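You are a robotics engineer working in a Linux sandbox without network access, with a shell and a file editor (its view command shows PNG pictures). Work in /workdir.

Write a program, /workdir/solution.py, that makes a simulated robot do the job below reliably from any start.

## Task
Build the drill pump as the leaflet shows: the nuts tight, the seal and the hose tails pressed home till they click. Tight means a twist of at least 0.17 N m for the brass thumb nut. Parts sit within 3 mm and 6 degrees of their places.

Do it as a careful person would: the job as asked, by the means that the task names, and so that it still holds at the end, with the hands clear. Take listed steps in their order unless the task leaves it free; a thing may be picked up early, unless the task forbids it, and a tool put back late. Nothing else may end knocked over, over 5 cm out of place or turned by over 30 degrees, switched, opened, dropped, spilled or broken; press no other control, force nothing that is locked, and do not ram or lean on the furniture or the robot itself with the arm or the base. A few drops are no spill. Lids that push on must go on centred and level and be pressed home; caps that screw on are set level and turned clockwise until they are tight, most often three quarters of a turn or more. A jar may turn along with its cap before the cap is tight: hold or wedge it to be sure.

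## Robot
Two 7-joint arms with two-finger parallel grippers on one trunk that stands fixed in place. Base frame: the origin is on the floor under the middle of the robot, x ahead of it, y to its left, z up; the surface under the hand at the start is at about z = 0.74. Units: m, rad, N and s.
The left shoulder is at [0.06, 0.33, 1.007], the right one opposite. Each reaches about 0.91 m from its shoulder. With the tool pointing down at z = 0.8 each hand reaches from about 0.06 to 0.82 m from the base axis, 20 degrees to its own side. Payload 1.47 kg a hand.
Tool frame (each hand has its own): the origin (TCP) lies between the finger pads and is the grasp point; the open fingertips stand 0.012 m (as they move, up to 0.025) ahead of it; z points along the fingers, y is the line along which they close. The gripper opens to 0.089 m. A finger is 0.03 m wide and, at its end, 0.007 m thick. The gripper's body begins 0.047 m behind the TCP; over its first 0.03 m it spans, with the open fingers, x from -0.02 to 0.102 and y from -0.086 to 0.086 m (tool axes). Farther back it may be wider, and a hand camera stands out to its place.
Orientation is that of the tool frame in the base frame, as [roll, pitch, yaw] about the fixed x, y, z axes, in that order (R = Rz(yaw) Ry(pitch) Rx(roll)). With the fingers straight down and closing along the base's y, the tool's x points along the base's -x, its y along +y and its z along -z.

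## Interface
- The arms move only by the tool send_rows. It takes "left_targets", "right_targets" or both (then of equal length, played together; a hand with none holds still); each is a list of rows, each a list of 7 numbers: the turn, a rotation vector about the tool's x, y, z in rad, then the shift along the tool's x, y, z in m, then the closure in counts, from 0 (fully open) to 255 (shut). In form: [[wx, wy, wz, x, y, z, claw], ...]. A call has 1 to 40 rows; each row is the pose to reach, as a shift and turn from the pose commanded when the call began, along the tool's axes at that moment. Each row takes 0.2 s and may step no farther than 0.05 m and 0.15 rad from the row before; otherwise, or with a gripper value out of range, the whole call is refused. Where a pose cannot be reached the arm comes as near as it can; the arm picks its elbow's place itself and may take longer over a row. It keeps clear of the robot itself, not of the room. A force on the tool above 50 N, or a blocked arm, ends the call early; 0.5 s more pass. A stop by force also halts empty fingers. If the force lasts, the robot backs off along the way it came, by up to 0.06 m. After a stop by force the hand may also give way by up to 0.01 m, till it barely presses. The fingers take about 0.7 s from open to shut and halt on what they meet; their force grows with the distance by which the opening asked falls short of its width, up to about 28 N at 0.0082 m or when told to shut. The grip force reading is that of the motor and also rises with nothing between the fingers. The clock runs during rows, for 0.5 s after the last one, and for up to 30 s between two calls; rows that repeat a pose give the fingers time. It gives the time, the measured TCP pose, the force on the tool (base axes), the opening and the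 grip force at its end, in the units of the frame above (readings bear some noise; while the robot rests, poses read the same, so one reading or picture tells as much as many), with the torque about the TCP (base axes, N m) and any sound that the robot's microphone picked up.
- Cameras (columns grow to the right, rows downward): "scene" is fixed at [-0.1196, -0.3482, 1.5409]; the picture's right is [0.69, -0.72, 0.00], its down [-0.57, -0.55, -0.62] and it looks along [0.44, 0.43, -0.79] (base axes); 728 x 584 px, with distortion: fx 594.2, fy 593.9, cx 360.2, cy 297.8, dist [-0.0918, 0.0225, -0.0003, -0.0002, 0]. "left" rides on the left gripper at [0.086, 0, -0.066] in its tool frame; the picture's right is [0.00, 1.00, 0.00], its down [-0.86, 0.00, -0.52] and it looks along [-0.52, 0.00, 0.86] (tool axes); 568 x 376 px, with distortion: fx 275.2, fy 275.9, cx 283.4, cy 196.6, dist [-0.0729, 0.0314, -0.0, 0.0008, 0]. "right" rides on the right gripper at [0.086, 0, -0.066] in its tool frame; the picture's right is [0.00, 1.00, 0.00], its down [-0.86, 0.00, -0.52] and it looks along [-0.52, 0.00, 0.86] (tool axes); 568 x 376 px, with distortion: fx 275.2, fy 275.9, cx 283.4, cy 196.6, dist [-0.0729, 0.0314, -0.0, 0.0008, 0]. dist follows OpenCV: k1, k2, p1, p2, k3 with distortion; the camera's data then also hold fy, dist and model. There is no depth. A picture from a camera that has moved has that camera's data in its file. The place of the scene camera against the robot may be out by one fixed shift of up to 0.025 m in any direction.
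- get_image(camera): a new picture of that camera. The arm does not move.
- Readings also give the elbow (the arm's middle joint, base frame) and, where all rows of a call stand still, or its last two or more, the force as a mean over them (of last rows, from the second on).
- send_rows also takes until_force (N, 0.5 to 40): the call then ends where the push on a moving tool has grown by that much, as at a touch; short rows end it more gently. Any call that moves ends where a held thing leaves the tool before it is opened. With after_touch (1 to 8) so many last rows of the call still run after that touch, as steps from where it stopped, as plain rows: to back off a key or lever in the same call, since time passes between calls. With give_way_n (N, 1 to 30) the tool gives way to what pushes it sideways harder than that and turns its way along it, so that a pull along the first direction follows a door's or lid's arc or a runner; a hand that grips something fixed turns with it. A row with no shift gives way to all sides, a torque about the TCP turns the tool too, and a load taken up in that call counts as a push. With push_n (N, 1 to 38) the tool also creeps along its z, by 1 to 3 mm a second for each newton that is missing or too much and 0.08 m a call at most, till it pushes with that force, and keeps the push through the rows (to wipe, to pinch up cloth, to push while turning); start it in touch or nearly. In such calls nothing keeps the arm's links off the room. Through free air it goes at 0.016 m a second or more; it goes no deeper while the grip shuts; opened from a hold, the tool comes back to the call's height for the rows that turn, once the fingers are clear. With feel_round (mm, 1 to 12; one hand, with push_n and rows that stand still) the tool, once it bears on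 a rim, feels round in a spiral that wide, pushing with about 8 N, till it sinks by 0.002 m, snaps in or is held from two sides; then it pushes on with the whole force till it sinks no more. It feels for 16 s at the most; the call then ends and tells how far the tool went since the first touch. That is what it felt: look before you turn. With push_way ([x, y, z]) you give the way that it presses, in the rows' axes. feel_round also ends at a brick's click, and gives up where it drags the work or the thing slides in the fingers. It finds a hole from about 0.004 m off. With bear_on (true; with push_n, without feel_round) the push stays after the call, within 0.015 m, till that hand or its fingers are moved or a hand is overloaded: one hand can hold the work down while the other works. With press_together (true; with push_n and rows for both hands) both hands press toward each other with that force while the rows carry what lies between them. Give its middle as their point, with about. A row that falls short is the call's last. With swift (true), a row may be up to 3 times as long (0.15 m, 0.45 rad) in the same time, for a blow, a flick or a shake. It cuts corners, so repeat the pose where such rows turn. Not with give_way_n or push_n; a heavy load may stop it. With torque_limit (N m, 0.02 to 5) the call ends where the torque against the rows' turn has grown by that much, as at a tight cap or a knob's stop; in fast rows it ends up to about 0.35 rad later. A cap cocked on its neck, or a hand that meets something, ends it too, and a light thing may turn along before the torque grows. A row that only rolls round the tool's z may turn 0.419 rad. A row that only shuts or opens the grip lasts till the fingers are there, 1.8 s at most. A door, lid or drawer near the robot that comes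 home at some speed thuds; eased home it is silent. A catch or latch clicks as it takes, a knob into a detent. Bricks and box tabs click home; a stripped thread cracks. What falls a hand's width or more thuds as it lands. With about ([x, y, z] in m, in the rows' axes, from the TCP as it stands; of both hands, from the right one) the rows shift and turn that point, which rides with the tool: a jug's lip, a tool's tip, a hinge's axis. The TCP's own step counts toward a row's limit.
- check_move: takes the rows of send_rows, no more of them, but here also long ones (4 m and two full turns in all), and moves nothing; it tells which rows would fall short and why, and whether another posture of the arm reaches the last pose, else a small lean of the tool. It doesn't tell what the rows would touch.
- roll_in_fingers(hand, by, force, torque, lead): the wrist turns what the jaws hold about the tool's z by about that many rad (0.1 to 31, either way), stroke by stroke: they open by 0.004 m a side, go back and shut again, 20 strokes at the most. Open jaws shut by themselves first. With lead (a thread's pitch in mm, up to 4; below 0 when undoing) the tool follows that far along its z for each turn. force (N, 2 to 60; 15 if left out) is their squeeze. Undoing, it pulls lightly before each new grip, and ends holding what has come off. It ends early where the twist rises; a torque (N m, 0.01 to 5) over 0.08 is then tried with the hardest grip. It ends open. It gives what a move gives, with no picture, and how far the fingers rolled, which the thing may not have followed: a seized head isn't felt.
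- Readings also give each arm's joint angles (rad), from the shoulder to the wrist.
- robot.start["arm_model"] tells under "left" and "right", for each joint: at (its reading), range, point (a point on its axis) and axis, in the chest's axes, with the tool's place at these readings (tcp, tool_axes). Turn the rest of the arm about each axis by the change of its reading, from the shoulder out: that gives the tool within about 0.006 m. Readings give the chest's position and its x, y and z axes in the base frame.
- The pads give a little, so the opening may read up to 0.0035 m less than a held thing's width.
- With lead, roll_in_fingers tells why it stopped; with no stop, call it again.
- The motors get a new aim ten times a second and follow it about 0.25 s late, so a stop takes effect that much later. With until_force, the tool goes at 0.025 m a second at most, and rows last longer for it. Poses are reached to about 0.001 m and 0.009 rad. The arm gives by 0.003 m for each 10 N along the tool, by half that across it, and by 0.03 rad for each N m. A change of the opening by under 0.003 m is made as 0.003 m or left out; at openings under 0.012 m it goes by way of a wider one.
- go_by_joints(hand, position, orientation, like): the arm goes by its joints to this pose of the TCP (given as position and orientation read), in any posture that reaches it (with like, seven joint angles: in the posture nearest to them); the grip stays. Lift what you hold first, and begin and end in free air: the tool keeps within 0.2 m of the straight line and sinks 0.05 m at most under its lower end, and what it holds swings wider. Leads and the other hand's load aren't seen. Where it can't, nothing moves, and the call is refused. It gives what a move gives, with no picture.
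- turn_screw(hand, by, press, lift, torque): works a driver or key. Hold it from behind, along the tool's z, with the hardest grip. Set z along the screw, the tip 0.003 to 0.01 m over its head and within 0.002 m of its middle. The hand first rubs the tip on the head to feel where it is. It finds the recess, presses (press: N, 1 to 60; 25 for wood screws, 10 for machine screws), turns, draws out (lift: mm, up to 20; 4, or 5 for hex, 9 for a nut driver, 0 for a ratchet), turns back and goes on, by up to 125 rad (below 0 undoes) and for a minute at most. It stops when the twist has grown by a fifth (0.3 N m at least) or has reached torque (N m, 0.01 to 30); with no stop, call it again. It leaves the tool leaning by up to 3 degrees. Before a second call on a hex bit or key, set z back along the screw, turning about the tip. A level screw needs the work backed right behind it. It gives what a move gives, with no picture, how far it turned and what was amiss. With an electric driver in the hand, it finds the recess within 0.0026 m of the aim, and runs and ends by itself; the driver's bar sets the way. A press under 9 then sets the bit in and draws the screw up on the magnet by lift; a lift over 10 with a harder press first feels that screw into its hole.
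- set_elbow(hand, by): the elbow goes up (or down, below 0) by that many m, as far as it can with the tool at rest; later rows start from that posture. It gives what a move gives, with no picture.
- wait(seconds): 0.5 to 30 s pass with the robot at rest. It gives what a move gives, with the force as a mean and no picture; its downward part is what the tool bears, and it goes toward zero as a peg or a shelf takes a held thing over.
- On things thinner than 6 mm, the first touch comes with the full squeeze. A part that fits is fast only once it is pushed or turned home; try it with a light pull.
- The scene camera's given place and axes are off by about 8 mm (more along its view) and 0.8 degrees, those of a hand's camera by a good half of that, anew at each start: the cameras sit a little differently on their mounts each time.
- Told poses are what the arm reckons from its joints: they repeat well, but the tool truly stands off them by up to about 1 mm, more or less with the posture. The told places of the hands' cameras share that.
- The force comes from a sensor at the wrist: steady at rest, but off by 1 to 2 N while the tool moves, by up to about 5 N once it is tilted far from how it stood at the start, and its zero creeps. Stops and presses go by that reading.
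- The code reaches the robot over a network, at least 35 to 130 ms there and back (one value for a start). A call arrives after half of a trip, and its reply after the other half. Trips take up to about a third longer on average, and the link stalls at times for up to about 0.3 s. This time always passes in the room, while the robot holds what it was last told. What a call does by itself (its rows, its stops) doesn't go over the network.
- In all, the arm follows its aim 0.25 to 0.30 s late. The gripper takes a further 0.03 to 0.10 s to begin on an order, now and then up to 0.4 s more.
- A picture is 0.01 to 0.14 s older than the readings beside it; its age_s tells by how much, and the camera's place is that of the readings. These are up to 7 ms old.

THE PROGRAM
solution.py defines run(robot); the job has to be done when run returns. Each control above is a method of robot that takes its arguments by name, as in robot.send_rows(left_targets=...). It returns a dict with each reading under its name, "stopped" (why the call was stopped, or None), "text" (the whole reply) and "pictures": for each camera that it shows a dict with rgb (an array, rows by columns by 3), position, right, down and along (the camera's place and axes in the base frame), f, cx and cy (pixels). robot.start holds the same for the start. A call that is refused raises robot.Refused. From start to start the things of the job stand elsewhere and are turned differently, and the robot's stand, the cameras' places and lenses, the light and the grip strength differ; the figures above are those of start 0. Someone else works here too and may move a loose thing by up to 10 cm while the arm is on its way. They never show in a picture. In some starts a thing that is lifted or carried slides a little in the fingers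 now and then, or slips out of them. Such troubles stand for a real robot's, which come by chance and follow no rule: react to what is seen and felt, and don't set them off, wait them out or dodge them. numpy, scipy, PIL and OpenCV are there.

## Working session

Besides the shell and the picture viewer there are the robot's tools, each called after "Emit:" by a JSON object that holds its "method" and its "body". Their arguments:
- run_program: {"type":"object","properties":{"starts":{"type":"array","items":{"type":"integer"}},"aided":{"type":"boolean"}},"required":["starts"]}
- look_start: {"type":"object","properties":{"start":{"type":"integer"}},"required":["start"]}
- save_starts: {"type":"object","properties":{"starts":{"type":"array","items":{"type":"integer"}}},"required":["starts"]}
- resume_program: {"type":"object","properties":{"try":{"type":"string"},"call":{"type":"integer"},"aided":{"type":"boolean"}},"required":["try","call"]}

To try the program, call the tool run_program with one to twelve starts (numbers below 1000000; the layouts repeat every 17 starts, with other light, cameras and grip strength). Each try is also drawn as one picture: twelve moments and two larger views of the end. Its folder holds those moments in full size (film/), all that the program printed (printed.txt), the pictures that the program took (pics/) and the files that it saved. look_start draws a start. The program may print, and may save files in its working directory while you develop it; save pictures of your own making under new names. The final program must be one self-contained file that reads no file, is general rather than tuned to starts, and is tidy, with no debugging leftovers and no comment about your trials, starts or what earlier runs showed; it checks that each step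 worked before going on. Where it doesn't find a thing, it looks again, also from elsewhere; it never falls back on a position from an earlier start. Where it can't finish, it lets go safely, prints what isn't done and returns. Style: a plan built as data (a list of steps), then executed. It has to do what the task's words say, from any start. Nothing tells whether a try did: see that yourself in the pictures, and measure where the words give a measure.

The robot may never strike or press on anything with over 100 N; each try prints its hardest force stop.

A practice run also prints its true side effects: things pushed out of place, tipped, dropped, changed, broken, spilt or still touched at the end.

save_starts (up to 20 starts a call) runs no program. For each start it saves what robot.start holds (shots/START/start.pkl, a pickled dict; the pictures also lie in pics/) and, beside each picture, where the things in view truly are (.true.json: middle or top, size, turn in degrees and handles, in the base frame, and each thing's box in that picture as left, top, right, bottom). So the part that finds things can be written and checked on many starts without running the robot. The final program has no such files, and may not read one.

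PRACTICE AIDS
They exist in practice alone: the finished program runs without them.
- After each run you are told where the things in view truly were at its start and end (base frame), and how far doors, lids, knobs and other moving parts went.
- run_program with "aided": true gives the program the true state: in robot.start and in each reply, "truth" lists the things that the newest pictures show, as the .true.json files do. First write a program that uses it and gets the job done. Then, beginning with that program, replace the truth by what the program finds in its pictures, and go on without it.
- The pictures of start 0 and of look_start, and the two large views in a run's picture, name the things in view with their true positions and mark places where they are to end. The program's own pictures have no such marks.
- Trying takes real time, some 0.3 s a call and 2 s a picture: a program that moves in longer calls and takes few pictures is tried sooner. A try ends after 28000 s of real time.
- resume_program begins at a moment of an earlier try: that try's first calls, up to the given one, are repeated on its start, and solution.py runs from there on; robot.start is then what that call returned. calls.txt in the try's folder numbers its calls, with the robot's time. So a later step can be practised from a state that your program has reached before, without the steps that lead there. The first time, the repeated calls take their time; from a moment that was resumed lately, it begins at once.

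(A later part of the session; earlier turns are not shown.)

```bash
cd /workdir; cat src/60_planner.py; cat dev/lg.sh
```

```text
# ---------------------------------------------------------------- planning motions

Move = namedtuple("Move", "cost part arm hold grip goal is_final")      # grip: the tool in the part's frame
Push = namedtuple("Push", "cost arm start way is_on_top")
cost_of = attrgetter("cost")

HEADROOM, CRUISE = 15.0, 75.0       # under the hand and its load on the way: over any thing, over the table


def viewing(target, distance, yaw, lean):
    """The tool pose from which the hand's camera looks at a target."""
    pose = pointing(yaw, lean)
    return shift(*target - pose[:3, :3] @ (CAMERA + distance * SIGHT)) @ pose


def heading(pose):
    """The yaw of a tool pose."""
    return np.degrees(np.arctan2(-pose[0, 1], pose[1, 1]))


def arm_strain(arm, poses, relief, in_passing=False):
    """How awkward each tool pose is for an arm (infinite where it cannot be had), and its postures."""
    angles, room = arm.chain.solve(poses)
    wrist = arm.chain.forward(angles)[1][:, 5:]
    room = np.minimum(room, angles[:, 3] - 0.6)         # a straight elbow or wrist is a limit too
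    if not in_passing:
        room = np.minimum(room, np.minimum(angles[:, 5], 1.8 - abs(angles[:, 4])))
    apart = norm(abs(wrist[..., :2]) - abs(arm.chain.shoulder[:2]), axis=-1).min(1)      # from either shoulder
    possible = (room > 0.03) & (apart > 165) if in_passing else (room > 0.25) & (apart > 185)
    possible &= relief.heights(wrist[:, 0], 65) < wrist[:, 0, 2] - 65
    return np.where(possible, 0.4 / np.maximum(room, 0.1) + ramp(apart, 240, 185), np.inf), angles


def hand_strain(poses, relief, narrow, wide):
    """How tight a spot each tool pose is for the hand (infinite where it cannot come down to it)."""
    ends, rest = gripper_points(narrow, wide)
    strain = np.zeros(len(poses))
    for points, margin, under, price in ((ends, 0, 1.2, np.inf), (rest, 8, 5, np.inf), (ends, 1, 1.2, 6.0),
                                         (ends, 3, 1.2, 1.5), (ends, 6, 2.5, 0.5), (rest, 18, 12, 1.0)):
        free = np.isfinite(strain)
        strain[free] += np.where(relief.lack(poses[free], points, margin) > -under, price, 0)
    return strain


def way_across(arm, relief, start, goal, points):
    """Rows that rise, cross over everything and end clear above the goal; None where there are none."""
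    way, tip = goal[:3, 3] - start[:3, 3], swing(start[:3, 2], goal[:3, 2])
    twist = rotation_vector(inv(frame(rotation_by(tip)) @ start) @ goal)[2]
    for spin in (twist, twist - 2 * np.pi * np.sign(twist)):
        count = 3 + 3 * int(max(norm(way) / arm.ROW_SHIFT, np.hypot(norm(tip), spin) / arm.ROW_TURN))
        poses = np.array([frame(rotation_by(share * tip) @ start[:3, :3] @ rotation_by(share * spin * Z),
                                start[:3, 3] + share * way) for share in np.linspace(0, 1, count + 1)])
        clear = poses[:, 2, 3] + relief.lack(poses, points, 10) + HEADROOM
        end = shift(z=max(0, clear[-1] - goal[2, 3])) @ goal
        if norm(way[:2]) > 20:
            clear = np.maximum(clear, poses[:, 2, 3] - placed(poses, points)[..., 2].min(1) + relief.table + CRUISE)
        clear = ndimage.maximum_filter1d(np.maximum(clear, poses[:, 2, 3]), 13)
        poses[:, 2, 3] = np.minimum(np.maximum.accumulate(clear), np.maximum.accumulate(clear[::-1])[::-1])
        strain, angles = arm_strain(arm, poses, relief, in_passing=True)
        if np.isfinite(strain).all() and abs(np.diff(angles, axis=0)).max() < 0.5:
            return arm.rows(start, poses[0], *poses[::3], poses[-1], end)
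    return None


class Planner:
    """Chooses the arm and the grip for a part among everything else."""

    def __init__(self, scene, part, arm_at_work, shunned):
        self.scene, self.part, self.arm_at_work, self.shunned = scene, part, arm_at_work, shunned
        self.relief = scene.relief(but=part)

    def strains(self, poses, narrow, wide):
        """For each arm, the strain of each tool pose of an array."""
        flat = poses.reshape(-1, 4, 4)
        tilt, roll = angle_between(flat[:, :3, 2], -Z), np.degrees(np.arcsin(abs(flat[:, 2, 1]).clip(0, 1)))
        common = np.where((tilt < 68) & (roll < 22), (tilt / 45) ** 2 + (roll / 10) ** 2, np.inf)
        fair = np.isfinite(common)
        common[fair] += hand_strain(flat[fair], self.relief, narrow, wide)
        fair = np.isfinite(common)
        strains = {arm: common + 0.4 * (arm is not self.arm_at_work) for arm in self.scene.arms}
        if fair.any():
            target = flat[fair, :3, 3].mean(0)
            eyes = placed(flat[fair], CAMERA[None])[:, 0] + 35 * Z
            hidden = self.scene.surroundings.hides(target - 15 * Z, eyes, 5)
            for arm, strain in strains.items():
                strain[fair] += arm_strain(arm, flat[fair], self.relief)[0] + 2 * hidden
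        for arm, pose, price in self.shunned:
            if arm in strains:
                alike = (norm(flat[:, :2, 3] - pose[:2, 3], axis=1) < 30) & (
                    norm(flat[:, :3, :3] - pose[:3, :3], axis=(1, 2)) < 0.55)
                strains[arm] += price * alike
        return {arm: strain.reshape(poses.shape[:-2]) for arm, strain in strains.items()}

    def grip_strains(self, pose):
        """The part's pose with its y level, if it is round, and the strains of all grips on it there."""
        if self.part.kind.folds == ROUND and abs(pose[2, 2]) < 0.99:
            pose = pose @ turn(Z, np.degrees(np.arctan2(pose[2, 1], pose[2, 0])))
        return pose, {hold: self.strains(pose @ grips, round(hold.width), round(hold.opening))
                      for hold, (grips, _) in self.part.kind.grips.items()}

    def cheapest(self, start, goal, is_final=False):
        """The best move between two results of grip_strains."""
        (start, picks), (goal, drops) = start, goal
        moves = []
        for (hold, (grips, costs)), arm in product(self.part.kind.grips.items(), self.scene.arms):
            pick, drop = picks[hold][arm], drops[hold][arm]
            totals = costs + pick.min(1) + drop.min(1)
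            way = totals.argmin()
            grip = inv(self.part.pose) @ start @ grips[way, pick[way].argmin()]
            end = goal @ grips[way, drop[way].argmin()] @ inv(grip)
            moves.append(Move(totals[way], self.part, arm, hold, grip, end, is_final))
        return min(moves, key=cost_of)

    def free_spots(self):
        """The few least crowded places on the board, near the body first."""
        spots = placed(self.scene.board.pose, volume(0, 130, 255, [0], 15).reshape(-1, 3))
        costs = norm(spots - self.scene.body.pose[:3, 3], axis=1) / 200
        for margin, price in ((-10, 10), (0, 10), (10, 10), (25, 1), (45, 1)):
            costs += price * (self.relief.heights(spots, int(self.part.shape.radius) + margin) > self.scene.level + 2)
        found = []
        while not found or len(found) < 3 and costs.min() < 10:
            found.append(spots[costs.argmin()])
            costs[norm(spots - found[-1], axis=1) < 120] = np.inf
        return found

    def rests(self):
        """Poses in which the part can be laid down on the way."""
        return [shift(*spot) @ shift(z=1) @ pose for spot in self.free_spots() for pose in self.part.kind.rests]

    def move_into(self, seat):
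        end = self.grip_strains(seat @ shift(z=self.part.kind.release))
        return self.cheapest(self.grip_strains(self.part.pose), end, is_final=True)

    def move_towards(self, seat):
        """The move to a place from which, gripped anew, the part gets to the seat in one or two more."""
        start = self.grip_strains(self.part.pose)
        end = self.grip_strains(seat @ shift(z=self.part.kind.release))
        rests = [self.grip_strains(pose) for pose in self.rests()]
        lasts = [self.cheapest(rest, end).cost for rest in rests]
        moves = []
        for rest, last in zip(rests, lasts):
            onward = min(last, *(self.cheapest(rest, other).cost + more + 2 for other, more in zip(rests, lasts)))
            for gap in (0, 10):         # where a finger is in the way, the part sinks the last bit by itself
                move = self.cheapest(start, self.grip_strains(shift(z=gap) @ rest[0]) if gap else rest)
                moves.append(move._replace(cost=move.cost + onward + gap))
        return min(moves, key=cost_of)

    def move_aside(self):
        start = self.grip_strains(self.part.pose)
        return min((self.cheapest(start, self.grip_strains(pose)) for pose in self.rests()), key=cost_of)

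    def can_slide(self, way):
        """Whether the part can slide a way without running into anything or nearing the table's edge."""
        part = self.part
        slid = np.array([shift(*share * way) @ part.pose for share in np.linspace(0, 1, 4)])
        points = placed(slid, skin(part.shape.solids, 4))
        buried = np.mean(self.relief.heights(points, 0) > points[..., 2] + 2, 1)
        before, after = abs(placed(inv(self.scene.board.pose), part.middle + [0 * way, way])[:, :2])
        return max(buried.max() - buried[0], buried[-1]) < 0.02 and (after < np.maximum(before + 6, (150, 275))).all()

    def push(self):
        """The push with shut fingers, from behind or on the part's top, that leaves the most ways to grip it."""
        part = self.part
        points = placed(part.pose, skin(part.shape.solids, 3))
        top = points[points[:, 2] > points[:, 2].max() - 1].mean(0)
        pushes = [Push(np.inf, None, None, None, False)]
        for bearing in range(0, 360, 20):
            way = np.r_[polar(1.0, bearing), 0]
            if not self.can_slide(30 * way):
                continue
            _, after = self.grip_strains(shift(*30 * way) @ part.pose)
            grips = sum(np.isfinite(strain).sum() for strains in after.values() for strain in strains.values())
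            behind = part.middle + way * (((points - part.middle) @ way).min() - 19)
            behind[2] = min(max(points[:, 2].min(), self.relief.heights(behind, 15)) + 2.5, top[2] - 2)
            for is_on_top, tip, length in ((False, behind, 42), (True, top, 32)):
                poses = np.array([[shift(*tip + share * length * way) @ pointing(bearing + yaw)
                                   @ shift(side, 0, -fingertips(0)) for share in np.linspace(0, 1, 4)]
                                  for yaw in range(0, 360, 90) for side in (0, -9, 9)])
                for arm, strains in self.strains(poses, 0, 0).items():
                    costs = strains.max(1) + 3 * is_on_top - 2 * np.log(grips + 0.01)
                    pushes.append(Push(costs.min(), arm, poses[costs.argmin(), 0], length * way, is_on_top))
        return min(pushes, key=cost_of)

    def way_down(self, move):
        """The move of a part that is already held to a free place."""
        goals = np.vstack([rest @ self.part.kind.alikes for rest in self.rests()])
        strains = self.strains(goals @ move.grip, round(move.hold.width), round(move.hold.opening))[move.arm]
        return move._replace(cost=strains.min(), goal=goals[strains.argmin()], is_final=False)

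    def side_view(self, move):
        """The best tool pose for a picture of the part from the side of its grip; None where there is none."""
        yaw, opening = heading(self.part.pose @ move.grip), round(move.hold.opening)
        sides = np.array([-120, -90, -60, 60, 90, 120])
        poses = np.array([viewing(self.part.middle, 175, yaw + side, 10) for side in sides])
        costs = self.strains(poses, opening, opening)[move.arm] + abs(abs(sides) - 90) / 30
        core = placed(self.part.pose, self.part.shape.core)
        for thing in self.scene.things(but=self.part):
            costs += [10 * thing.hides(eye, core, 0).mean() for eye in placed(poses, CAMERA[None])[:, 0]]
        return poses[costs.argmin()] if np.isfinite(costs.min()) else None

    def stance(self, height, narrow, wide):
        """The arm, and its upright tool pose in the part's frame, with the fingertips at a height on the part."""
        poses = np.array([shift(z=height + fingertips(narrow)) @ pointing(yaw) for yaw in range(0, 360, 15)])
        arm, strain = min(self.strains(self.part.pose @ poses, narrow, wide).items(), key=lambda item: item[1].min())
        if not np.isfinite(strain.min()):
            raise Trouble(f"the {self.part.kind.name} cannot be reached from above")
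        return arm, poses[strain.argmin()]


def next_move(planners, seat):
    """The best move of one of some like parts towards a seat."""
    move = min((planner.move_into(seat) for planner in planners), key=cost_of)
    if move.cost > (10 if move.part.kind.folds == ROUND else 20):
        move = min(move, *(planner.move_towards(seat) for planner in planners), key=cost_of)
    return move


#!/bin/sh
# lg.sh RUN FROM_PATTERN [lines]
sed -n "/$2/,\$p" /workdir/runs/$1/log.txt | grep -v 'on purpose\|seat .* None err\[-\?[0-9][0-9]\|rotor turn\|stock .*\[\] missing \[\]\|stopped in row . (.*left the tool;' | sed 's/; the commanded.*//; s/the [a-z]* tool went since the first touch/went/; s/ j3 [-0-9.]*//; s/TROUBLE in \([a-z_]*\) the [a-z]* arm did not get through.*left the tool/SLIP \1/; s/slid\[-\?0.0, -\?0.0, -\?0.0\]\[-\?0.0, -\?0.0, -\?0.0\]//; s/\.[0-9]\([],]\)/\1/g; s/ F\[[^]]*\]//; s/^ *//' | cut -c1-140 | head -${3:-60}
```

```bash
cd /workdir; dev/lg.sh 034_start63 "set nut 3" 50; echo ------; dev/lg.sh 034_start62 "set nut 3" 70
```

```text
== set nut 3 on its stud (t791, real 943, v65)
PUSH left cost-10.6 [499, -51, 843] by [39, -14, 0] top=False
TROUBLE in choose_move the thumb nut is hemmed in w0.0
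v65 seat thumb nut None err[-0, -80, 7]
PUSH right cost9.7 [598, -98, 785] by [21, 36, 0] top=False
TROUBLE in choose_move the thumb nut is hemmed in w0.0
v75 seat thumb nut None err[-0, -80, 7]
PUSH left cost10.0 [640, -22, 779] by [-21, -36, 0] top=False
TROUBLE in choose_move the thumb nut is hemmed in w0.0
v85 seat thumb nut None err[-0, -80, 7]
PUSH right cost9.7 [572, -87, 785] by [39, 14, 0] top=False
TROUBLE in choose_move the thumb nut is hemmed in w0.0
v95 seat thumb nut None err[-0, -80, 7]
stock [524, -30, 753] tilt0.1 yaw0.1 [('vane', 0.49)] missing []
PUSH right cost10.1 [639, -87, 779] by [-7, 41, 0] top=False
TROUBLE in choose_move the thumb nut is hemmed in w0.0
v105 seat thumb nut None err[-0, -80, 7]
PUSH left cost9.9 [612, 3, 779] by [21, -36, 0] top=False
TROUBLE in choose_move the thumb nut is hemmed in w0.0
v115 seat thumb nut None err[-0, -80, 7]
PUSH right cost9.7 [627, -22, 779] by [-7, -41, 0] top=False
TROUBLE in choose_move the thumb nut is hemmed in w0.0
v125 seat thumb nut None err[-0, -80, 7]
PUSH right cost10.1 [648, -118, 779] by [-21, 36, 0] top=False
TROUBLE in choose_move the thumb nut is hemmed in w0.0
v135 seat thumb nut None err[-0, -80, 7]
PUSH left cost10.1 [596, -85, 785] by [32, 27, 0] top=False
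TROUBLE in choose_move the thumb nut is hemmed in w0.0
v145 seat thumb nut None err[-0, -80, 6]
PUSH right cost9.7 [648, -139, 779] by [-21, 36, 0] top=False
TROUBLE in choose_move the thumb nut is hemmed in w0.0
------
== set nut 3 on its stud (t766, real 981, v64)
PUSH right cost9.9 [477, -179, 779] by [-21, 36, 0] top=False
TROUBLE in choose_move the thumb nut is hemmed in w0.0
PUSH left cost9.7 [420, -156, 779] by [32, 27, 0] top=False
TROUBLE in choose_move the thumb nut is hemmed in w0.0
PUSH right cost9.9 [502, -93, 793] by [-39, -14, 0] top=False
TROUBLE in choose_move the thumb nut is hemmed in w0.0
PUSH left cost9.7 [471, -102, 779] by [-32, -27, 0] top=False
TROUBLE in choose_move the thumb nut is hemmed in w0.0
refused the right arm was refused: it found no way there; nothing moved
refused the right arm was refused: it found no way there; nothing moved
refused the right arm was refused: it found no way there; nothing moved
refused the right arm was refused: it found no way there; nothing moved
PUSH right cost10.0 [408, -103, 779] by [21, -36, 0] top=False
TROUBLE in choose_move the thumb nut is hemmed in w0.0
PUSH left cost9.7 [401, -188, 779] by [32, 27, 0] top=False
TROUBLE in choose_move the thumb nut is hemmed in w0.0
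refused the left arm was refused: it found no way there; nothing moved
refused the left arm was refused: it found no way there; nothing moved
stock [575, 19, 752] tilt0.0 yaw-0.5 [('vane', 0.5)] missing []
PUSH right cost9.9 [447, -112, 779] by [21, -36, 0] top=False
TROUBLE in choose_move the thumb nut is hemmed in w0.0
refused the right arm was refused: it found no way there; nothing moved
refused the right arm was refused: it found no way there; nothing moved
pick hose tail left cost7.4 final=False part [345, -211, 757] tilt102.5 yaw-94.2 tooltilt 12>15
v130 side hose tail True m0.68 moved[-0, -0, -0][1, 0, 0] err[0, -1, 0]
v131 close hose tail True m0.72 moved[-0, -0, 0][-1, 0, 0] err[-0, -1, 0]
t1302 l  at [368, -157, 847] w57.6 heard: thud
DROPPED at [355, -179, 830] tilt95.6 yaw-99.6
let go at [355, -179, 830] tilt95.6 yaw-99.6 w0.0
stock [575, 19, 753] tilt0.1 yaw-0.6 [] missing ['hose tail']
PUSH right cost10.1 [406, -162, 779] by [7, -41, 0] top=False
TROUBLE in choose_move the thumb nut is hemmed in w0.0
refused the right arm was refused: it found no way there; nothing moved
refused the right arm was refused: it found no way there; nothing moved
refused the right arm was refused: it found no way there; nothing moved
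refused the right arm was refused: it found no way there; nothing moved
refused the left arm was refused: it found no way there; nothing moved
refused the left arm was refused: it found no way there; nothing moved
stock [575, 19, 753] tilt0.0 yaw-0.5 [] missing ['hose tail']
PUSH left cost9.7 [377, -228, 779] by [39, 14, 0] top=False
TROUBLE in choose_move the thumb nut is hemmed in w0.0
```

```bash
cd /workdir; cat src/50_scene.py; cat src/40_parts.py
```

```text
# ---------------------------------------------------------------- the scene

SURE, PLAUSIBLE = 0.55, 0.35        # merits of a fit


class Relief:
    """The height of whatever stands on the table, seen from straight above."""

    CORNER, SIZE = np.array([-100, -700]), np.array([1000, 1400])

    def __init__(self, things, table):
        self.hulls = sorted((placed(thing.pose, hull) for thing in things for hull in thing.shape.hulls),
                            key=lambda hull: hull[:, 2].max())
        self.table, self.maps = table, {}

    def heights(self, points, margin):
        """The greatest height within the margin of each point."""
        if margin not in self.maps:
            self.maps[margin] = np.full(self.SIZE[::-1], self.table, np.float32)
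            for hull in self.hulls:
                outline = cv2.convexHull(np.rint(hull[:, :2] - self.CORNER).astype(np.int32))
                cv2.fillConvexPoly(self.maps[margin], outline, hull[:, 2].max())
                cv2.polylines(self.maps[margin], [outline], True, hull[:, 2].max(), max(1, 2 * margin))
        cells = np.clip(points[..., :2] - self.CORNER + 0.5, 0, self.SIZE - 1).astype(int)
        return self.maps[margin][cells[..., 1], cells[..., 0]]

    def lack(self, poses, points, margin):
        """How far each pose has to rise for its points to be over everything within the margin."""
        if poses.ndim > 2 and len(poses) > 200:
            return np.concatenate([self.lack(half, points, margin) for half in np.array_split(poses, 2)])
        points = placed(poses, points)
        return (self.heights(points, margin) - points[..., 2]).max(-1)


def upright(thing, pose):
    """The pose without its tilt; the thing's middle stays."""
    return about(Thing(thing.shape, pose).middle, frame(rotation_by(swing(pose[:3, 2], Z)))) @ pose


def volume(middle, x_span, y_span, heights, step):
    """A grid of points about a middle: heights, rows, columns."""
    axes = heights, np.arange(-y_span, y_span + 1, step), np.arange(-x_span, x_span + 1, step)
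    return middle + np.stack(np.meshgrid(*axes, indexing="ij")[::-1], -1)


class Scene:
    """Where the board, the pump body and the parts are thought to be."""

    def __init__(self, arms):
        self.arms = arms
        self.shoulders = [Thing(SHOULDER, shift(*arm.chain.shoulder)) for arm in arms]
        self.board = self.body = self.surroundings = None
        self.loose, self.fitted = [], []
        self.rotor_turn = 0.0           # degrees, in the body
        self.leaflets = leaflets(272, 0.36)

    @property
    def level(self):
        return self.board.pose[2, 3]

    def things(self, but=None):
        things = [self.board, self.body, self.surroundings] + self.loose + self.fitted
        return [thing for thing in things if thing is not but]

    def relief(self, but=None):
        return Relief(self.things(but) + self.shoulders + [Thing(self.leaflets, self.board.pose)], self.level + TABLE)

    def showing(self, views, thing, others=None):
        """The nearest few views that have a thing in sight."""
        points = placed(thing.pose, thing.shape.corners[::5])
        views = [view for view in views if view.shows(points, others or self.things(but=thing)).mean() > 0.3]
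        return sorted(views, key=lambda view: norm(view.pose[:3, 3] - thing.middle))[:4]

    def find_body(self, views, level):
        """Searches the table for the pump body; gives its pose or None."""
        grid = volume((500, 0, level), 300, 350, [20], 5)
        for x, y, _ in islice(likely_places(BODY_KIND, views, [], grid), 8):
            poses = [shift(x, y, level) @ pose for pose in BODY_KIND.lies]
            pose, merit = search(BODY_KIND, views[:3], self.fitted, poses, lattice(36, 3), slack(10, 10, 1, 10))
            if merit > 0.45:
                return upright(Thing(BODY, pose), shift(z=level - pose[2, 3]) @ pose)
        return None

    def set_up(self, body_pose):
        """Starts from the body and the board that it stands on."""
        self.body, self.board = Part(BODY_KIND, body_pose), Thing(BOARD, body_pose @ shift(-35))
        self.surroundings = Thing(SURROUNDINGS, self.board.pose)

    def calibrate(self, views):
        """Fits the body, the board and the cameras' mounts together; tells whether that worked."""
        pair = [self.body, self.board]
        fit(pair, views, pair, (24, 20, 16, 12, 10, 8, 6, 4, 3, 2, 1.5, 1.5), slack(20, 5, 1, 5), cameras=self.arms)
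        if min(agreement(thing, views, pair) for thing in pair) < 0.45:
            return False
        level = (self.body.pose[2, 3] + self.board.pose[2, 3]) / 2
        for thing in pair:
            thing.pose = upright(thing, shift(z=level - thing.pose[2, 3]) @ thing.pose)
        self.surroundings.pose = self.board.pose
        points = placed(self.board.pose, volume(0, 150, 270, [0], 15).reshape(-1, 3))
        for arm in self.arms:
            colours = [view.at(view.image, view.pixels(points[view.shows(points, pair)]))
                       for view in views if view.arm is arm]
            arm.white_balance = BOARD_COLOUR / np.median(np.vstack(colours), 0)
        return True

    def fit_board(self, view):
        fit([self.board], [view], self.things(), (4, 3, 2, 1.5), slack(1, 0.01, 0.01, 0.1))

    def move_body(self, pose):
        change = pose @ inv(self.body.pose)
        for part in [self.body] + self.fitted:
            part.pose = change @ part.pose

    def slot_of(self, part, pose):
        """The slot of the rack in which a vane of this pose stands, or None."""
        return next((slot for slot in self.board.pose @ RACK if part.kind is VANE_KIND
                     and norm(slot[:3, 3] - pose[:3, 3]) < 5 and angle_between(pose[:3, 2], Z) < 12), None)

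    def supports(self):
        return Relief([self.board, self.body] + self.fitted, self.level + TABLE)

    def settled(self, part):
        """The part's pose without the slight tilt or the slight gap to its support that a fit leaves."""
        kind, pose = part.kind, part.pose
        if kind is VANE_KIND and pose[2, 2] < -0.5:
            pose = pose @ kind.alikes[-1]
        for axis in pose[:3, :3].T if kind is VANE_KIND else [pose[:3, 2]]:
            if abs(axis[2]) > np.cos(3.2 / max(18, part.shape.radius)):
                pose = about(part.middle, frame(rotation_by(swing(axis, np.sign(axis[2]) * Z)))) @ pose
        slot = self.slot_of(part, pose)
        if slot is not None:
            return kind.nearest_alike(slot, pose)
        floors = np.r_[self.level + np.array([TABLE, 0, RAILS]), self.supports().heights(part.middle, 0)]
        gap = min(floors - placed(pose, part.shape.corners)[:, 2].min(), key=abs)
        return shift(z=gap * (abs(gap) < 4)) @ pose

    def confirm(self, part, views, held=(), least=PLAUSIBLE):
        """Fits a part anew near its pose; tells whether it is still there."""
        start = self.settled(part)
        tilt = 0.1 if abs(start[2, :3]).max() > 0.9999 else 3
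        pose, part.merit = start, 0.0
        for span, spins in ((2, range(-1, 2)), (8, range(-9, 10, 3))):
            poses = [about(part.middle, turn(Z, spin)) @ start for spin in spins]
            if part.merit < 0.62:
                found = search(part.kind, views, self.things(but=part) + list(held), poses, lattice(span, 1),
                               slack(3, 0.5, tilt, 3))
                pose, part.merit = max((pose, part.merit), found, key=lambda result: result[1])
        if part.merit < least:
            return False
        if part is self.body:
            self.move_body(pose)
        else:
            part.pose = self.settled(Part(part.kind, pose))
        return True

    def fit_rotor(self, views, held=()):
        """Measures how far the rotor has turned in the body."""
        rotor, seat = self.fitted[0], self.body.pose @ ROTOR_SEAT
        poses = [seat @ turn(Z, self.rotor_turn + spin) for spin in range(-42, 43, 3)]
        pose, _ = search(ROTOR_KIND, views, self.things(but=rotor) + list(held), poses, lattice(1, 1),
                         slack(1, 0.1, 0.1, 3))
        self.rotor_turn = np.degrees(rotation_vector(inv(seat) @ pose)[2])
        rotor.pose = seat @ turn(Z, self.rotor_turn)

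    def fitted_at(self, kind, seat):
        return next((part for part in self.fitted
                     if part.kind is kind and norm(part.pose[:2, 3] - seat[:2, 3]) < 8), None)

    def check_seat(self, kind, seat, views):
        """Notes whether the pictures show a part down in its seat, and gives it if so."""
        self.fitted = [part for part in self.fitted if part is not self.fitted_at(kind, seat)]
        part = Part(kind, seat)
        if kind is VANE_KIND:       # down in its slot it has a grey top, and does not hide the rotor behind it
            top, behind = (placed(seat, stretch(*ends)[:, :3]) for ends in (((-6, 0, 24), (7, 0, 24)),
                                                                            ((-12.3, -3, 24), (-12.3, 3, 24))))
            votes = [view.share(grey, top) > 0.5 and view.share(grey, behind) < 0.5 for view in views
                     if view.shows(np.vstack([top, behind]), self.things()).all()]
            is_seated = sum(votes) > len(votes) / 2
        else:
            heights = np.arange(-THREAD - 1 if kind is NUT_KIND else -2, kind.entry + 8)
            views = self.showing(views, part) or views[:1]
            pose, merit = search(kind, views, self.things(), [seat], lattice(0, 1, heights), slack(0.4, 2, 2, 1))
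            height, core = pose[2, 3] - seat[2, 3], placed(pose, kind.shape.core)
            hue = max(view.share(kind.colour, core[view.shows(core, self.things())]) for view in views)
            is_seated = merit > 0.25 and hue > 0.15 and height < 2.8 and angle_between(pose[:3, 2], Z) < 5
            part.pose = shift(z=height if height < -1.5 and kind is NUT_KIND else 0) @ seat
        if is_seated:
            self.loose = [other for other in self.loose if self.is_new(other, [part])]
            self.fitted.append(part)
        return part if is_seated else None

    def missing(self, kind):
        return kind.count - sum(part.kind is kind for part in self.loose + self.fitted)

    @staticmethod
    def is_new(part, known):
        return all(norm(part.middle - other.middle) > 10 for other in known)

    def neighbours(self, part):
        """The loose parts that leave a finger no room beside a part."""
        return [other for other in self.loose if other is not part
                and norm(other.middle - part.middle) < other.shape.radius + part.shape.radius + 20]

    def is_covered(self, part):
        """Whether a part would lie under a loose one, as a shadow does."""
        core = placed(part.pose, part.shape.core)
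        return any(other.hides(part.middle + 500 * Z, core, 1).mean() > 0.2 for other in self.loose)

    def locate(self, kind, spot, views, others, span):
        """The best fit of a part about a spot, however it lies and on whatever."""
        supports = self.supports()
        heights = supports.heights(spot + lattice(span + 8, 4), 0)
        floors = np.arange(min(heights.min(), self.level), heights.max() + 2, 4)
        part = Part(kind, shift(*spot[:2], np.median(heights)))
        views = self.showing(views, part, others)
        if views:
            poses = [shift(*spot[:2], floors.mean()) @ pose for pose in kind.lies]
            part.pose, part.merit = search(kind, views, others, poses, lattice(span, 2, floors - floors.mean()),
                                           slack(10, 5, 15, 15))
        if kind.folds != ROUND and part.merit > 0.2:
            poses = [part.pose @ turn(Z, spin) for spin in range(0, 360 // kind.folds, 5)]
            part.pose, part.merit = search(kind, views, others, poses, lattice(2, 1), slack(5, 5, 10, 5))
        part.pose = self.settled(part)
        return part

    def look_closely(self, part, view, doubt_tilt=False):
        """Fits a loose part to a picture from near by; tells whether it is there, or close to there."""
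        is_there = self.confirm(part, [view], least=0.15 if part.kind is VANE_KIND else PLAUSIBLE)
        if (doubt_tilt or part.merit < SURE) and self.slot_of(part, part.pose) is None:
            other = self.locate(part.kind, part.middle, [view], self.things(but=part), 24)
            known = set(self.loose + self.fitted) - {part}
            if other.merit > max(PLAUSIBLE, part.merit + 0.05) and self.is_new(other, known):
                part.pose, part.merit = part.kind.nearest_alike(other.pose, part.pose), other.merit
                return True
        return is_there

    def find(self, kind, views, tries, region, least):
        """Searches a region about the board for the parts of a kind that are not accounted for."""
        missing = self.missing(kind)
        alike = [part for part in self.loose + self.fitted if part.kind.colour is kind.colour]
        found = []
        for spot in islice(likely_places(kind, views, alike, placed(self.board.pose, region)), tries if missing else 0):
            part = self.locate(kind, spot, views, self.things(), max(12, 0.65 * kind.shape.radius))
            if part.merit > least and self.is_new(part, found + alike) and not self.is_covered(part):
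                found.append(part)
            if sum(part.merit > SURE for part in found) >= missing:
                break
        self.loose += sorted(found, key=lambda part: -part.merit)[:missing]

    def find_in_rack(self, vane, views):
        """Looks for a vane in a slot of the rack, upright or cocked."""
        near = self.showing(views, vane)
        if near and self.missing(VANE_KIND) and self.is_new(vane, self.loose):
            poses = [vane.pose @ about(VANE.middle, turn(Y, tilt)) for tilt in range(-90, 90, 12)]
            self.confirm(vane, near)
            if vane.merit < SURE:
                pose, merit = search(VANE_KIND, near, self.things(), poses, lattice(6, 1.5, range(0, 9, 2)),
                                     slack(3, 3, 8, 2))
                if merit > max(SURE - 0.1, vane.merit + 0.05):
                    vane.pose, vane.merit = pose, merit
            if vane.merit > PLAUSIBLE:
                self.loose.append(vane)

    def find_pump(self, views):
        """Brings the body's pose up to date, and sets new views right by it and the board."""
        near = self.showing(views, self.body)
        if near and not self.confirm(self.body, near):
            pose = self.find_body(near, self.level)
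            if pose is not None:
                self.move_body(pose)
        for view in views:
            fit([self.body, self.board], [view], self.things(), (5, 4, 3, 2, 1.5), slack(*[1e-4] * 4),
                cameras=[view], camera_doubt=slack(0.7, 0.7, 0.1, 0.1))

    def take_stock(self, views, tries):
        """Brings the loose parts up to date."""
        for part in list(self.loose):
            near = self.showing(views, part)
            if near and not (part.merit > SURE and self.confirm(part, near)):
                self.loose.remove(part)
        for slot in self.board.pose @ RACK:
            self.find_in_rack(Part(VANE_KIND, slot), views)
        for kind in KINDS:
            self.find(kind, views, tries, volume((40, 0, 0), 240, 330, [-5, 8, 30, 55], 3), PLAUSIBLE)
        for kind in KINDS:          # among the leaflets' pictures of the parts, only a good fit counts
            self.find(kind, views, tries // 2, volume((310, 0, 0), 45, 330, [0], 3), SURE - 0.07)
        for part in self.loose:     # the leaflets stand behind even a part that has rolled far
            x, _, z = placed(inv(self.board.pose) @ part.pose, part.shape.corners).T
            if x.max() > 265:
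                self.leaflets = leaflets(max(272, (x - 0.7 * (z - TABLE)).max() + 3), 0.7)
# ---------------------------------------------------------------- parts

ROUND = 24                          # the number of spins that are tried with a round part
LEANS = range(-135, 136, 15)
SIDES = (0, -6, 6, -11, 11)


class Hold:
    """Grips on one place of a part: a line along its z, from low to high, that lies between the pads.

    On a thin part the fingertips go deeper by up to a dip, until they touch what it lies on.
    """

    def __init__(self, width, low, high, point, yaws=(0,), leans=LEANS, sides=SIDES, dip=0.0, price=0.0,
                 axes=np.eye(4)):
        self.width, self.opening, self.dip = width, width + 8, dip
        self.line = placed(axes, np.linspace((*point[:2], low), (*point[:2], high), 21))
        self.ways = [(axes @ shift(*point) @ pointing(yaw, lean) @ shift(-side, 0, depth - fingertips(width)),
                      price + 0.5 * (lean / 45) ** 2 + abs(side) / 15)
                     for yaw, lean, side, depth in product(yaws, leans, sides, (0, 3, 6, 10))]

    def grips(self, shape, alikes):
        """Tool poses in the part's frame (ways, turns that leave the part alike), and each way's cost."""
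        tip, length = fingertips(self.width), norm(self.line[-1] - self.line[0])
        ends, _ = gripper_points(self.width + 4, self.opening)
        poses, costs = [], []
        for pose, cost in self.ways:
            x, _, z = placed(inv(pose), self.line).T
            past = max(0, 3 - self.dip) * abs(x[-1] - x[0]) / length        # the tips have to pass the widest place
            contact = length * np.mean((abs(x) < 15) & (z < tip + 0.01 - past) & (z > tip - 35))
            if contact > min(5.0, 0.4 * length) and not shape.holds(placed(pose, ends), 0.8).any():
                poses.append(alikes @ pose)
                costs.append(cost + 1.5 * min(length, 20) / contact)
        return np.array(poses), np.array(costs)


def end_to_end(length, radius):
    """The hold on both faces of a round part that lies on its side."""
    return Hold(length, -radius, radius, (0, 0, 0), [0, 180], [0], price=2, axes=shift(z=length / 2) @ turn(X, 90))


class Kind:
    """A kind of part: how it looks and may lie, how it is gripped, and how it goes into its seat.

    It is alike after 1 / folds of a turn.  Entry is its height over the seat when it meets the
    last rim on its way down, and release the height from which it is left to sink.
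    """

    def __init__(self, name, count, shape, colour, folds, lies, holds=(), entry=0.0, release=1.0, rests=(),
                 is_reversible=False):
        self.name, self.count, self.shape, self.colour, self.folds = name, count, shape, colour, folds
        self.entry, self.release = entry, release
        self.lies = [resting(shape, attitude) for attitude in lies]
        self.rests = [np.eye(4)] + [resting(shape, turn(Z, yaw) @ attitude)
                                    for attitude in rests for yaw in range(-135, 136, 45)]
        ends = [np.eye(4)] + [about(shape.middle, turn(X, 180))] * is_reversible
        self.alikes = np.array([turn(Z, 360 * k / folds) @ end for end in ends for k in range(folds)])
        self.grips = {hold: hold.grips(shape, self.alikes) for hold in holds}

    def nearest_alike(self, pose, other):
        """The pose, turned as near to another as the symmetry allows."""
        if self.folds == ROUND:
            return pose @ turn(Z, np.degrees(rotation_vector(inv(pose) @ other)[2]))
        return min(pose @ self.alikes, key=lambda alike: norm(alike[:3, :3] - other[:3, :3]))


class Part(Thing):
    def __init__(self, kind, pose):
        super().__init__(kind.shape, pose)
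        self.kind, self.merit = kind, 0.0


BODY_KIND = Kind("pump body", 1, BODY, blue, 1, attitudes([0], range(0, 360, 6)))
ROTOR_KIND = Kind("rotor", 1, ROTOR, brass, 4, attitudes([0, 18, 38], [0, 30, 60]) + attitudes([90]),
                  [Hold(10.0, 35, 78, (0, 0, 55), range(0, 90, 15), range(-60, 61, 15), [0]),
                   Hold(56.0, 7, 33, (0, 0, 20), [45], sides=[0], price=5)], entry=7)
VANE_KIND = Kind("vane", 4, VANE, dark, 2,
                 [turn(Z, yaw) @ side for yaw in range(0, 180, 15) for side in (np.eye(4), turn(X, 90), turn(Y, 90))],
                 [Hold(5.0, 0, 24, (0, 0, 20), sides=[-3]),
                  Hold(5.0, 0, 24, (5, 0, 12), leans=range(-135, -44, 15), sides=[-14, 0, 14], price=3),
                  Hold(17.5, 0, 24, (0, 2.5, 18.7), [90, 270], sides=[-11, 0, 11], dip=6),
                  Hold(23.5, -9, 9, (0, 2.5, 0), [270], range(-15, 121, 15), [-14, -7, 0, 7, 14], dip=6,
                       axes=shift(z=12) @ turn(Y, 90))],
                 entry=24, release=12, rests=[turn(X, 90), turn(Y, 90)], is_reversible=True)
GASKET_KIND = Kind("gasket", 1, GASKET, red, 3,
                   attitudes([0], range(0, 120, 8)) + attitudes([12], range(0, 120, 20)),
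                   [Hold(10.6, 0, 3, (-37.3, 0, 1.5), [90, 270], [0], [0], dip=5)], entry=24, release=5)
COVER_KIND = Kind("cover", 1, COVER, pale, 3,
                  attitudes([0], range(0, 120, 8)) + attitudes([13], range(0, 120, 20)),
                  [Hold(27.0, 7, 22, (0, 0, 15), range(0, 120, 15), range(-30, 31, 15), [0])], entry=21)
NUT_KIND = Kind("thumb nut", 3, NUT, brass, ROUND, attitudes([0, 33, 90, 180]),
                [Hold(24.0, 7, 18, (0, 0, 12.5)), end_to_end(18.0, 7)], entry=8, rests=[turn(Y, 90)])
SEAL_KIND = Kind("seal", 1, SEAL, dark, ROUND, attitudes([0, 33, 90, 180]),
                 [Hold(34.0, 0, 13, (0, 0, 8))], entry=7, rests=[turn(Y, 90)])
TAIL_KIND = Kind("hose tail", 2, TAIL, green, ROUND, attitudes([0, 15, 30, 90, 103]),
                 [Hold(13.4, 25, 50, (0, 0, 39)), Hold(24.6, 12, 25, (0, 0, 18.5), price=5), end_to_end(50.0, 6)],
                 entry=10, rests=[turn(Y, 90)])
KINDS = [ROTOR_KIND, COVER_KIND, GASKET_KIND, SEAL_KIND, TAIL_KIND, NUT_KIND, VANE_KIND]
```

```bash
cd /workdir; dev/lg.sh 034_start63 "set the cover" 50; echo ------; dev/lg.sh 034_start62 "set the cover" 50; cat dev/t_hem.py; cat dev/rv.py
```

```text
== set the cover on (t213, real 240, v28)
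pick cover left cost4.3 final=True part [657, 189, 752] tilt14.2 yaw81.1 tooltilt 2>15
v28 side cover True m0.49 moved[-0, -0, -0][0, -0, -0] err[7, 8, -1]
v29 close cover True m0.76 moved[0, 0, 0][0, 0, -0] err[7, 8, -1]
t249 l  at [590, 76, 888] w34.4 heard: thud
DROPPED at [590, 78, 851] tilt7.8 yaw100.6
let go at [590, 78, 851] tilt7.8 yaw100.6 w0.0
pick cover right cost3.7 final=True part [589, 81, 756] tilt5.1 yaw106.0 tooltilt 10>15
v40 side cover True m0.36 moved[-0, -0, 0][-0, 0, -0] err[2, 11, -0]
v41 close cover True m0.64 moved[0, -0, -0][1, 1, -0] err[3, 11, -0]
v42 grip m0.46 slid[-0, 1, -0][-0, -0, -0] err[10, -6, 1]
let go at [524, -30, 796] tilt0.3 yaw0.0 w28.0
== set nut 1 on its stud (t342, real 369, v44)
pick thumb nut right cost2.7 final=True part [361, -85, 752] tilt0.0 yaw30.2 tooltilt 15>15
v44 close thumb nut True m0.68 moved[0, 0, -0][0, 0, -1] err[-0, -0, 0]
DROPPED at [501, -49, 854] tilt5.3 yaw-40.8
let go at [501, -49, 854] tilt5.3 yaw-40.8 w0.0
pick thumb nut left cost2.5 final=True part [327, -194, 752] tilt0.0 yaw-2.4 tooltilt 0>0
v55 close thumb nut True m0.64 moved[-0, 0, 0][0, 0, 1] err[-0, -0, 0]
v56 grip m0.42  err[-0, -0, 1]
let go at [570, -30, 810] tilt0.1 yaw134.9 w24.0
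v57 seat thumb nut 0.0 err[-0, -0, 1]
== tighten nut 1 (t440, real 453, v58)
v58 seat thumb nut 0.0 err[-0, -0, 1]
t506 l by31 at [570, -31, 837] w36.4 fingers rolled: 18.5
t574 l by31 at [570, -30, 835] w35.2 fingers rolled: 19.024
t597 l by31 at [570, -30, 835] w35.2 fingers rolled: 1.012 stopped: the twist at the wrist rose to the torque asked for
v59 seat thumb nut -6.2 err[-0, -1, 7]
== set nut 2 on its stud (t599, real 699, v60)
pick thumb nut left cost2.5 final=True part [386, -147, 752] tilt0.0 yaw2.3 tooltilt 0>0
v60 close thumb nut True m0.63 moved[-0, -0, 0][0, -0, 1] err[-0, -0, 0]
v61 grip m0.41  err[-0, -0, 0]
t627 l until4 at [502, 8, 847] w23.6 FORCE
let go at [501, 9, 808] tilt0.2 yaw75.2 w23.2
v62 seat thumb nut 0.0 err[-0, -0, 1]
== tighten nut 2 (t631, real 730, v63)
v63 seat thumb nut 0.0 err[-0, -0, 0]
t698 l by31 at [501, 8, 837] w35.2 fingers rolled: 18.326
t766 l by31 at [501, 9, 834] w35.2 fingers rolled: 18.85
t789 l by31 at [501, 9, 834] w35.2 fingers rolled: 1.082 stopped: the twist at the wrist rose to the torque asked for
v64 seat thumb nut -5.6 err[-0, -0, 7]
== set nut 3 on its stud (t791, real 943, v65)
PUSH left cost-10.6 [499, -51, 843] by [39, -14, 0] top=False
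TROUBLE in choose_move the thumb nut is hemmed in w0.0
v65 seat thumb nut None err[-0, -80, 7]
PUSH right cost9.7 [598, -98, 785] by [21, 36, 0] top=False
TROUBLE in choose_move the thumb nut is hemmed in w0.0
v75 seat thumb nut None err[-0, -80, 7]
PUSH left cost10.0 [640, -22, 779] by [-21, -36, 0] top=False
TROUBLE in choose_move the thumb nut is hemmed in w0.0
------
== set the cover on (t214, real 252, v29)
pick cover left cost3.9 final=True part [668, 234, 752] tilt0.0 yaw127.9 tooltilt 0>0
v29 close cover True m0.72 moved[0, -0, 0][0, 0, -0] err[-0, 10, 0]
DROPPED at [653, 198, 815] tilt0.3 yaw106.7
let go at [653, 198, 815] tilt0.3 yaw106.7 w0.0
pick cover left cost4.0 final=True part [653, 198, 752] tilt0.0 yaw109.9 tooltilt 0>0
v40 close cover True m0.68 moved[0, -0, 0][-0, 0, -0] err[3, 10, 0]
v41 grip m0.53  err[-0, 10, 0]
let go at [575, 19, 796] tilt0.1 yaw119.9 w27.2
== set nut 1 on its stud (t324, real 359, v43)
pick thumb nut left cost2.6 final=True part [449, -199, 752] tilt0.0 yaw2.0 tooltilt 0>0
v43 close thumb nut True m0.64 moved[0, 0, 0][-0, -0, 0] err[0, -0, 0]
DROPPED at [492, -144, 815] tilt0.5 yaw46.3
let go at [492, -144, 815] tilt0.5 yaw46.3 w0.0
pick thumb nut right cost2.7 final=True part [413, -25, 752] tilt0.0 yaw31.2 tooltilt 15>15
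v54 close thumb nut True m0.68 moved[0, 0, 0][-0, -0, -0] err[0, -0, 0]
v55 grip m0.49  err[0, -0, 0]
let go at [621, 19, 810] tilt0.2 yaw-105.4 w23.2
v56 seat thumb nut 0.0 err[0, -0, 1]
== tighten nut 1 (t421, real 446, v57)
v57 seat thumb nut 0.0 err[0, -0, 1]
t500 r by31 at [620, 20, 838] w36.0 fingers rolled: 20.071
t585 r by31 at [622, 19, 835] w36.0 fingers rolled: 18.151 stopped: the twist at the wrist rose to the torque asked for
v58 seat thumb nut -5.3 err[0, -0, 7]
== set nut 2 on its stud (t586, real 721, v59)
pick thumb nut right cost3.3 final=True part [521, -242, 752] tilt0.0 yaw0.0 tooltilt 0>0
v59 close thumb nut True m0.67 moved[0, 0, -0][0, 0, 1] err[0, -0, 0]
v60 grip m0.42  err[0, -0, 0]
let go at [553, 59, 810] tilt0.2 yaw-61.0 w23.2
v61 seat thumb nut 0.0 err[0, -0, 1]
== tighten nut 2 (t621, real 748, v62)
v62 seat thumb nut 0.0 err[0, -0, 1]
t689 r by31 at [553, 60, 838] w35.6 fingers rolled: 19.897
t765 r by31 at [552, 59, 837] w36.0 fingers rolled: 17.959 stopped: the twist at the wrist rose to the torque asked for
v63 seat thumb nut -5.9 err[0, -0, 7]
== set nut 3 on its stud (t766, real 981, v64)
PUSH right cost9.9 [477, -179, 779] by [-21, 36, 0] top=False
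TROUBLE in choose_move the thumb nut is hemmed in w0.0
PUSH left cost9.7 [420, -156, 779] by [32, 27, 0] top=False
TROUBLE in choose_move the thumb nut is hemmed in w0.0
PUSH right cost9.9 [502, -93, 793] by [-39, -14, 0] top=False
TROUBLE in choose_move the thumb nut is hemmed in w0.0
PUSH left cost9.7 [471, -102, 779] by [-32, -27, 0] top=False
TROUBLE in choose_move the thumb nut is hemmed in w0.0
refused the right arm was refused: it found no way there; nothing moved
refused the right arm was refused: it found no way there; nothing moved
refused the right arm was refused: it found no way there; nothing moved
refused the right arm was refused: it found no way there; nothing moved
PUSH right cost10.0 [408, -103, 779] by [21, -36, 0] top=False
TROUBLE in choose_move the thumb nut is hemmed in w0.0
# plan from the last logged scene of runs
exec(open('/workdir/dev/rv.py').read())
def two_arms(x):
    v,sc,held=restore(x); arms=[]
    for h in('left','right'):
        a=FakeArm(h); a.chain=Chain(ST,h); a.side=1 if h=='left' else -1; arms.append(a)
    sc.arms=arms; sc.shoulders=[Thing(SHOULDER, shift(*arm.chain.shoulder)) for arm in arms]; return sc
if sys.argv[0].endswith('t_hem.py'):
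  for run in sys.argv[1:]:
    sc=two_arms(logged(run)[-1]); seat=sc.body.pose@turn(Z,180)@shift(19.8,0,16)
    for p in [p for p in sc.loose if p.kind is VANE_KIND]:
        p.pose=sc.settled(p); t0=time.time()
        pl=Planner(sc,p,sc.arms[0],[]); _,st=pl.grip_strains(p.pose)
        print(run,np.round(p.middle),np.round(p.pose[2,:3],2),[(h.width,[int(np.isfinite(s).sum()) for s in d.values()]) for h,d in st.items()],'into %.1f'%pl.move_into(seat).cost,'towards %.1f'%pl.move_towards(seat).cost,'spots',np.round(pl.free_spots())[:,:2].tolist(),'%.1fs'%(time.time()-t0))
# replay of logged views
exec(open('/workdir/dev/data.py').read())
KN={k.name:k for k in KINDS}
def logged(run):
    return pickle.load(open(glob.glob(f'/workdir/runs/{run}/views.pkl')[0],'rb'))
def restore(x):
    a=FakeArm(x['hand']); a.pose,a.width,a.mount,a.white_balance=x['pose'],x['width'],x['mount'],x['wb']; a.chain=Chain(ST,x['hand'])
    v=View(x['picture'],a); sc=Scene([a])
    if x['body'] is not None:
        sc.set_up(x['body']); sc.board.pose=sc.surroundings.pose=x['board']
    sc.loose=[Part(KN[n],p) for n,p in x['loose']]; sc.fitted=[Part(KN[n],p) for n,p in x['fitted']]
    held=Part(KN[x['held'][0]],a.pose@inv(x['held'][1])) if x['held'] else None
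    return v,sc,held
if __name__=='__main__' and sys.argv[0].endswith('rv.py'):
    L=logged(sys.argv[1]); ims=[]; mode=os.environ.get('M','')
    for n in sys.argv[2:]:
        x=L[int(n)]; v,sc,held=restore(x)
        th=[] if 'n' in mode else [t for t in [sc.body,held]+sc.fitted+sc.loose if t]
        z=float(os.environ.get('Z',0))
        im=draw(v,th,zoom=z,half=int(200/z),centre=placed(x['pose'],np.array([[0,0,float(os.environ.get('D',55))]]))[0]) if z else draw(v,th)
        cv2.putText(im,n,(4,16),0,0.6,(255,255,0),2); ims.append(im)
    sheet(ims,min(len(ims),3 if z else 2))
```

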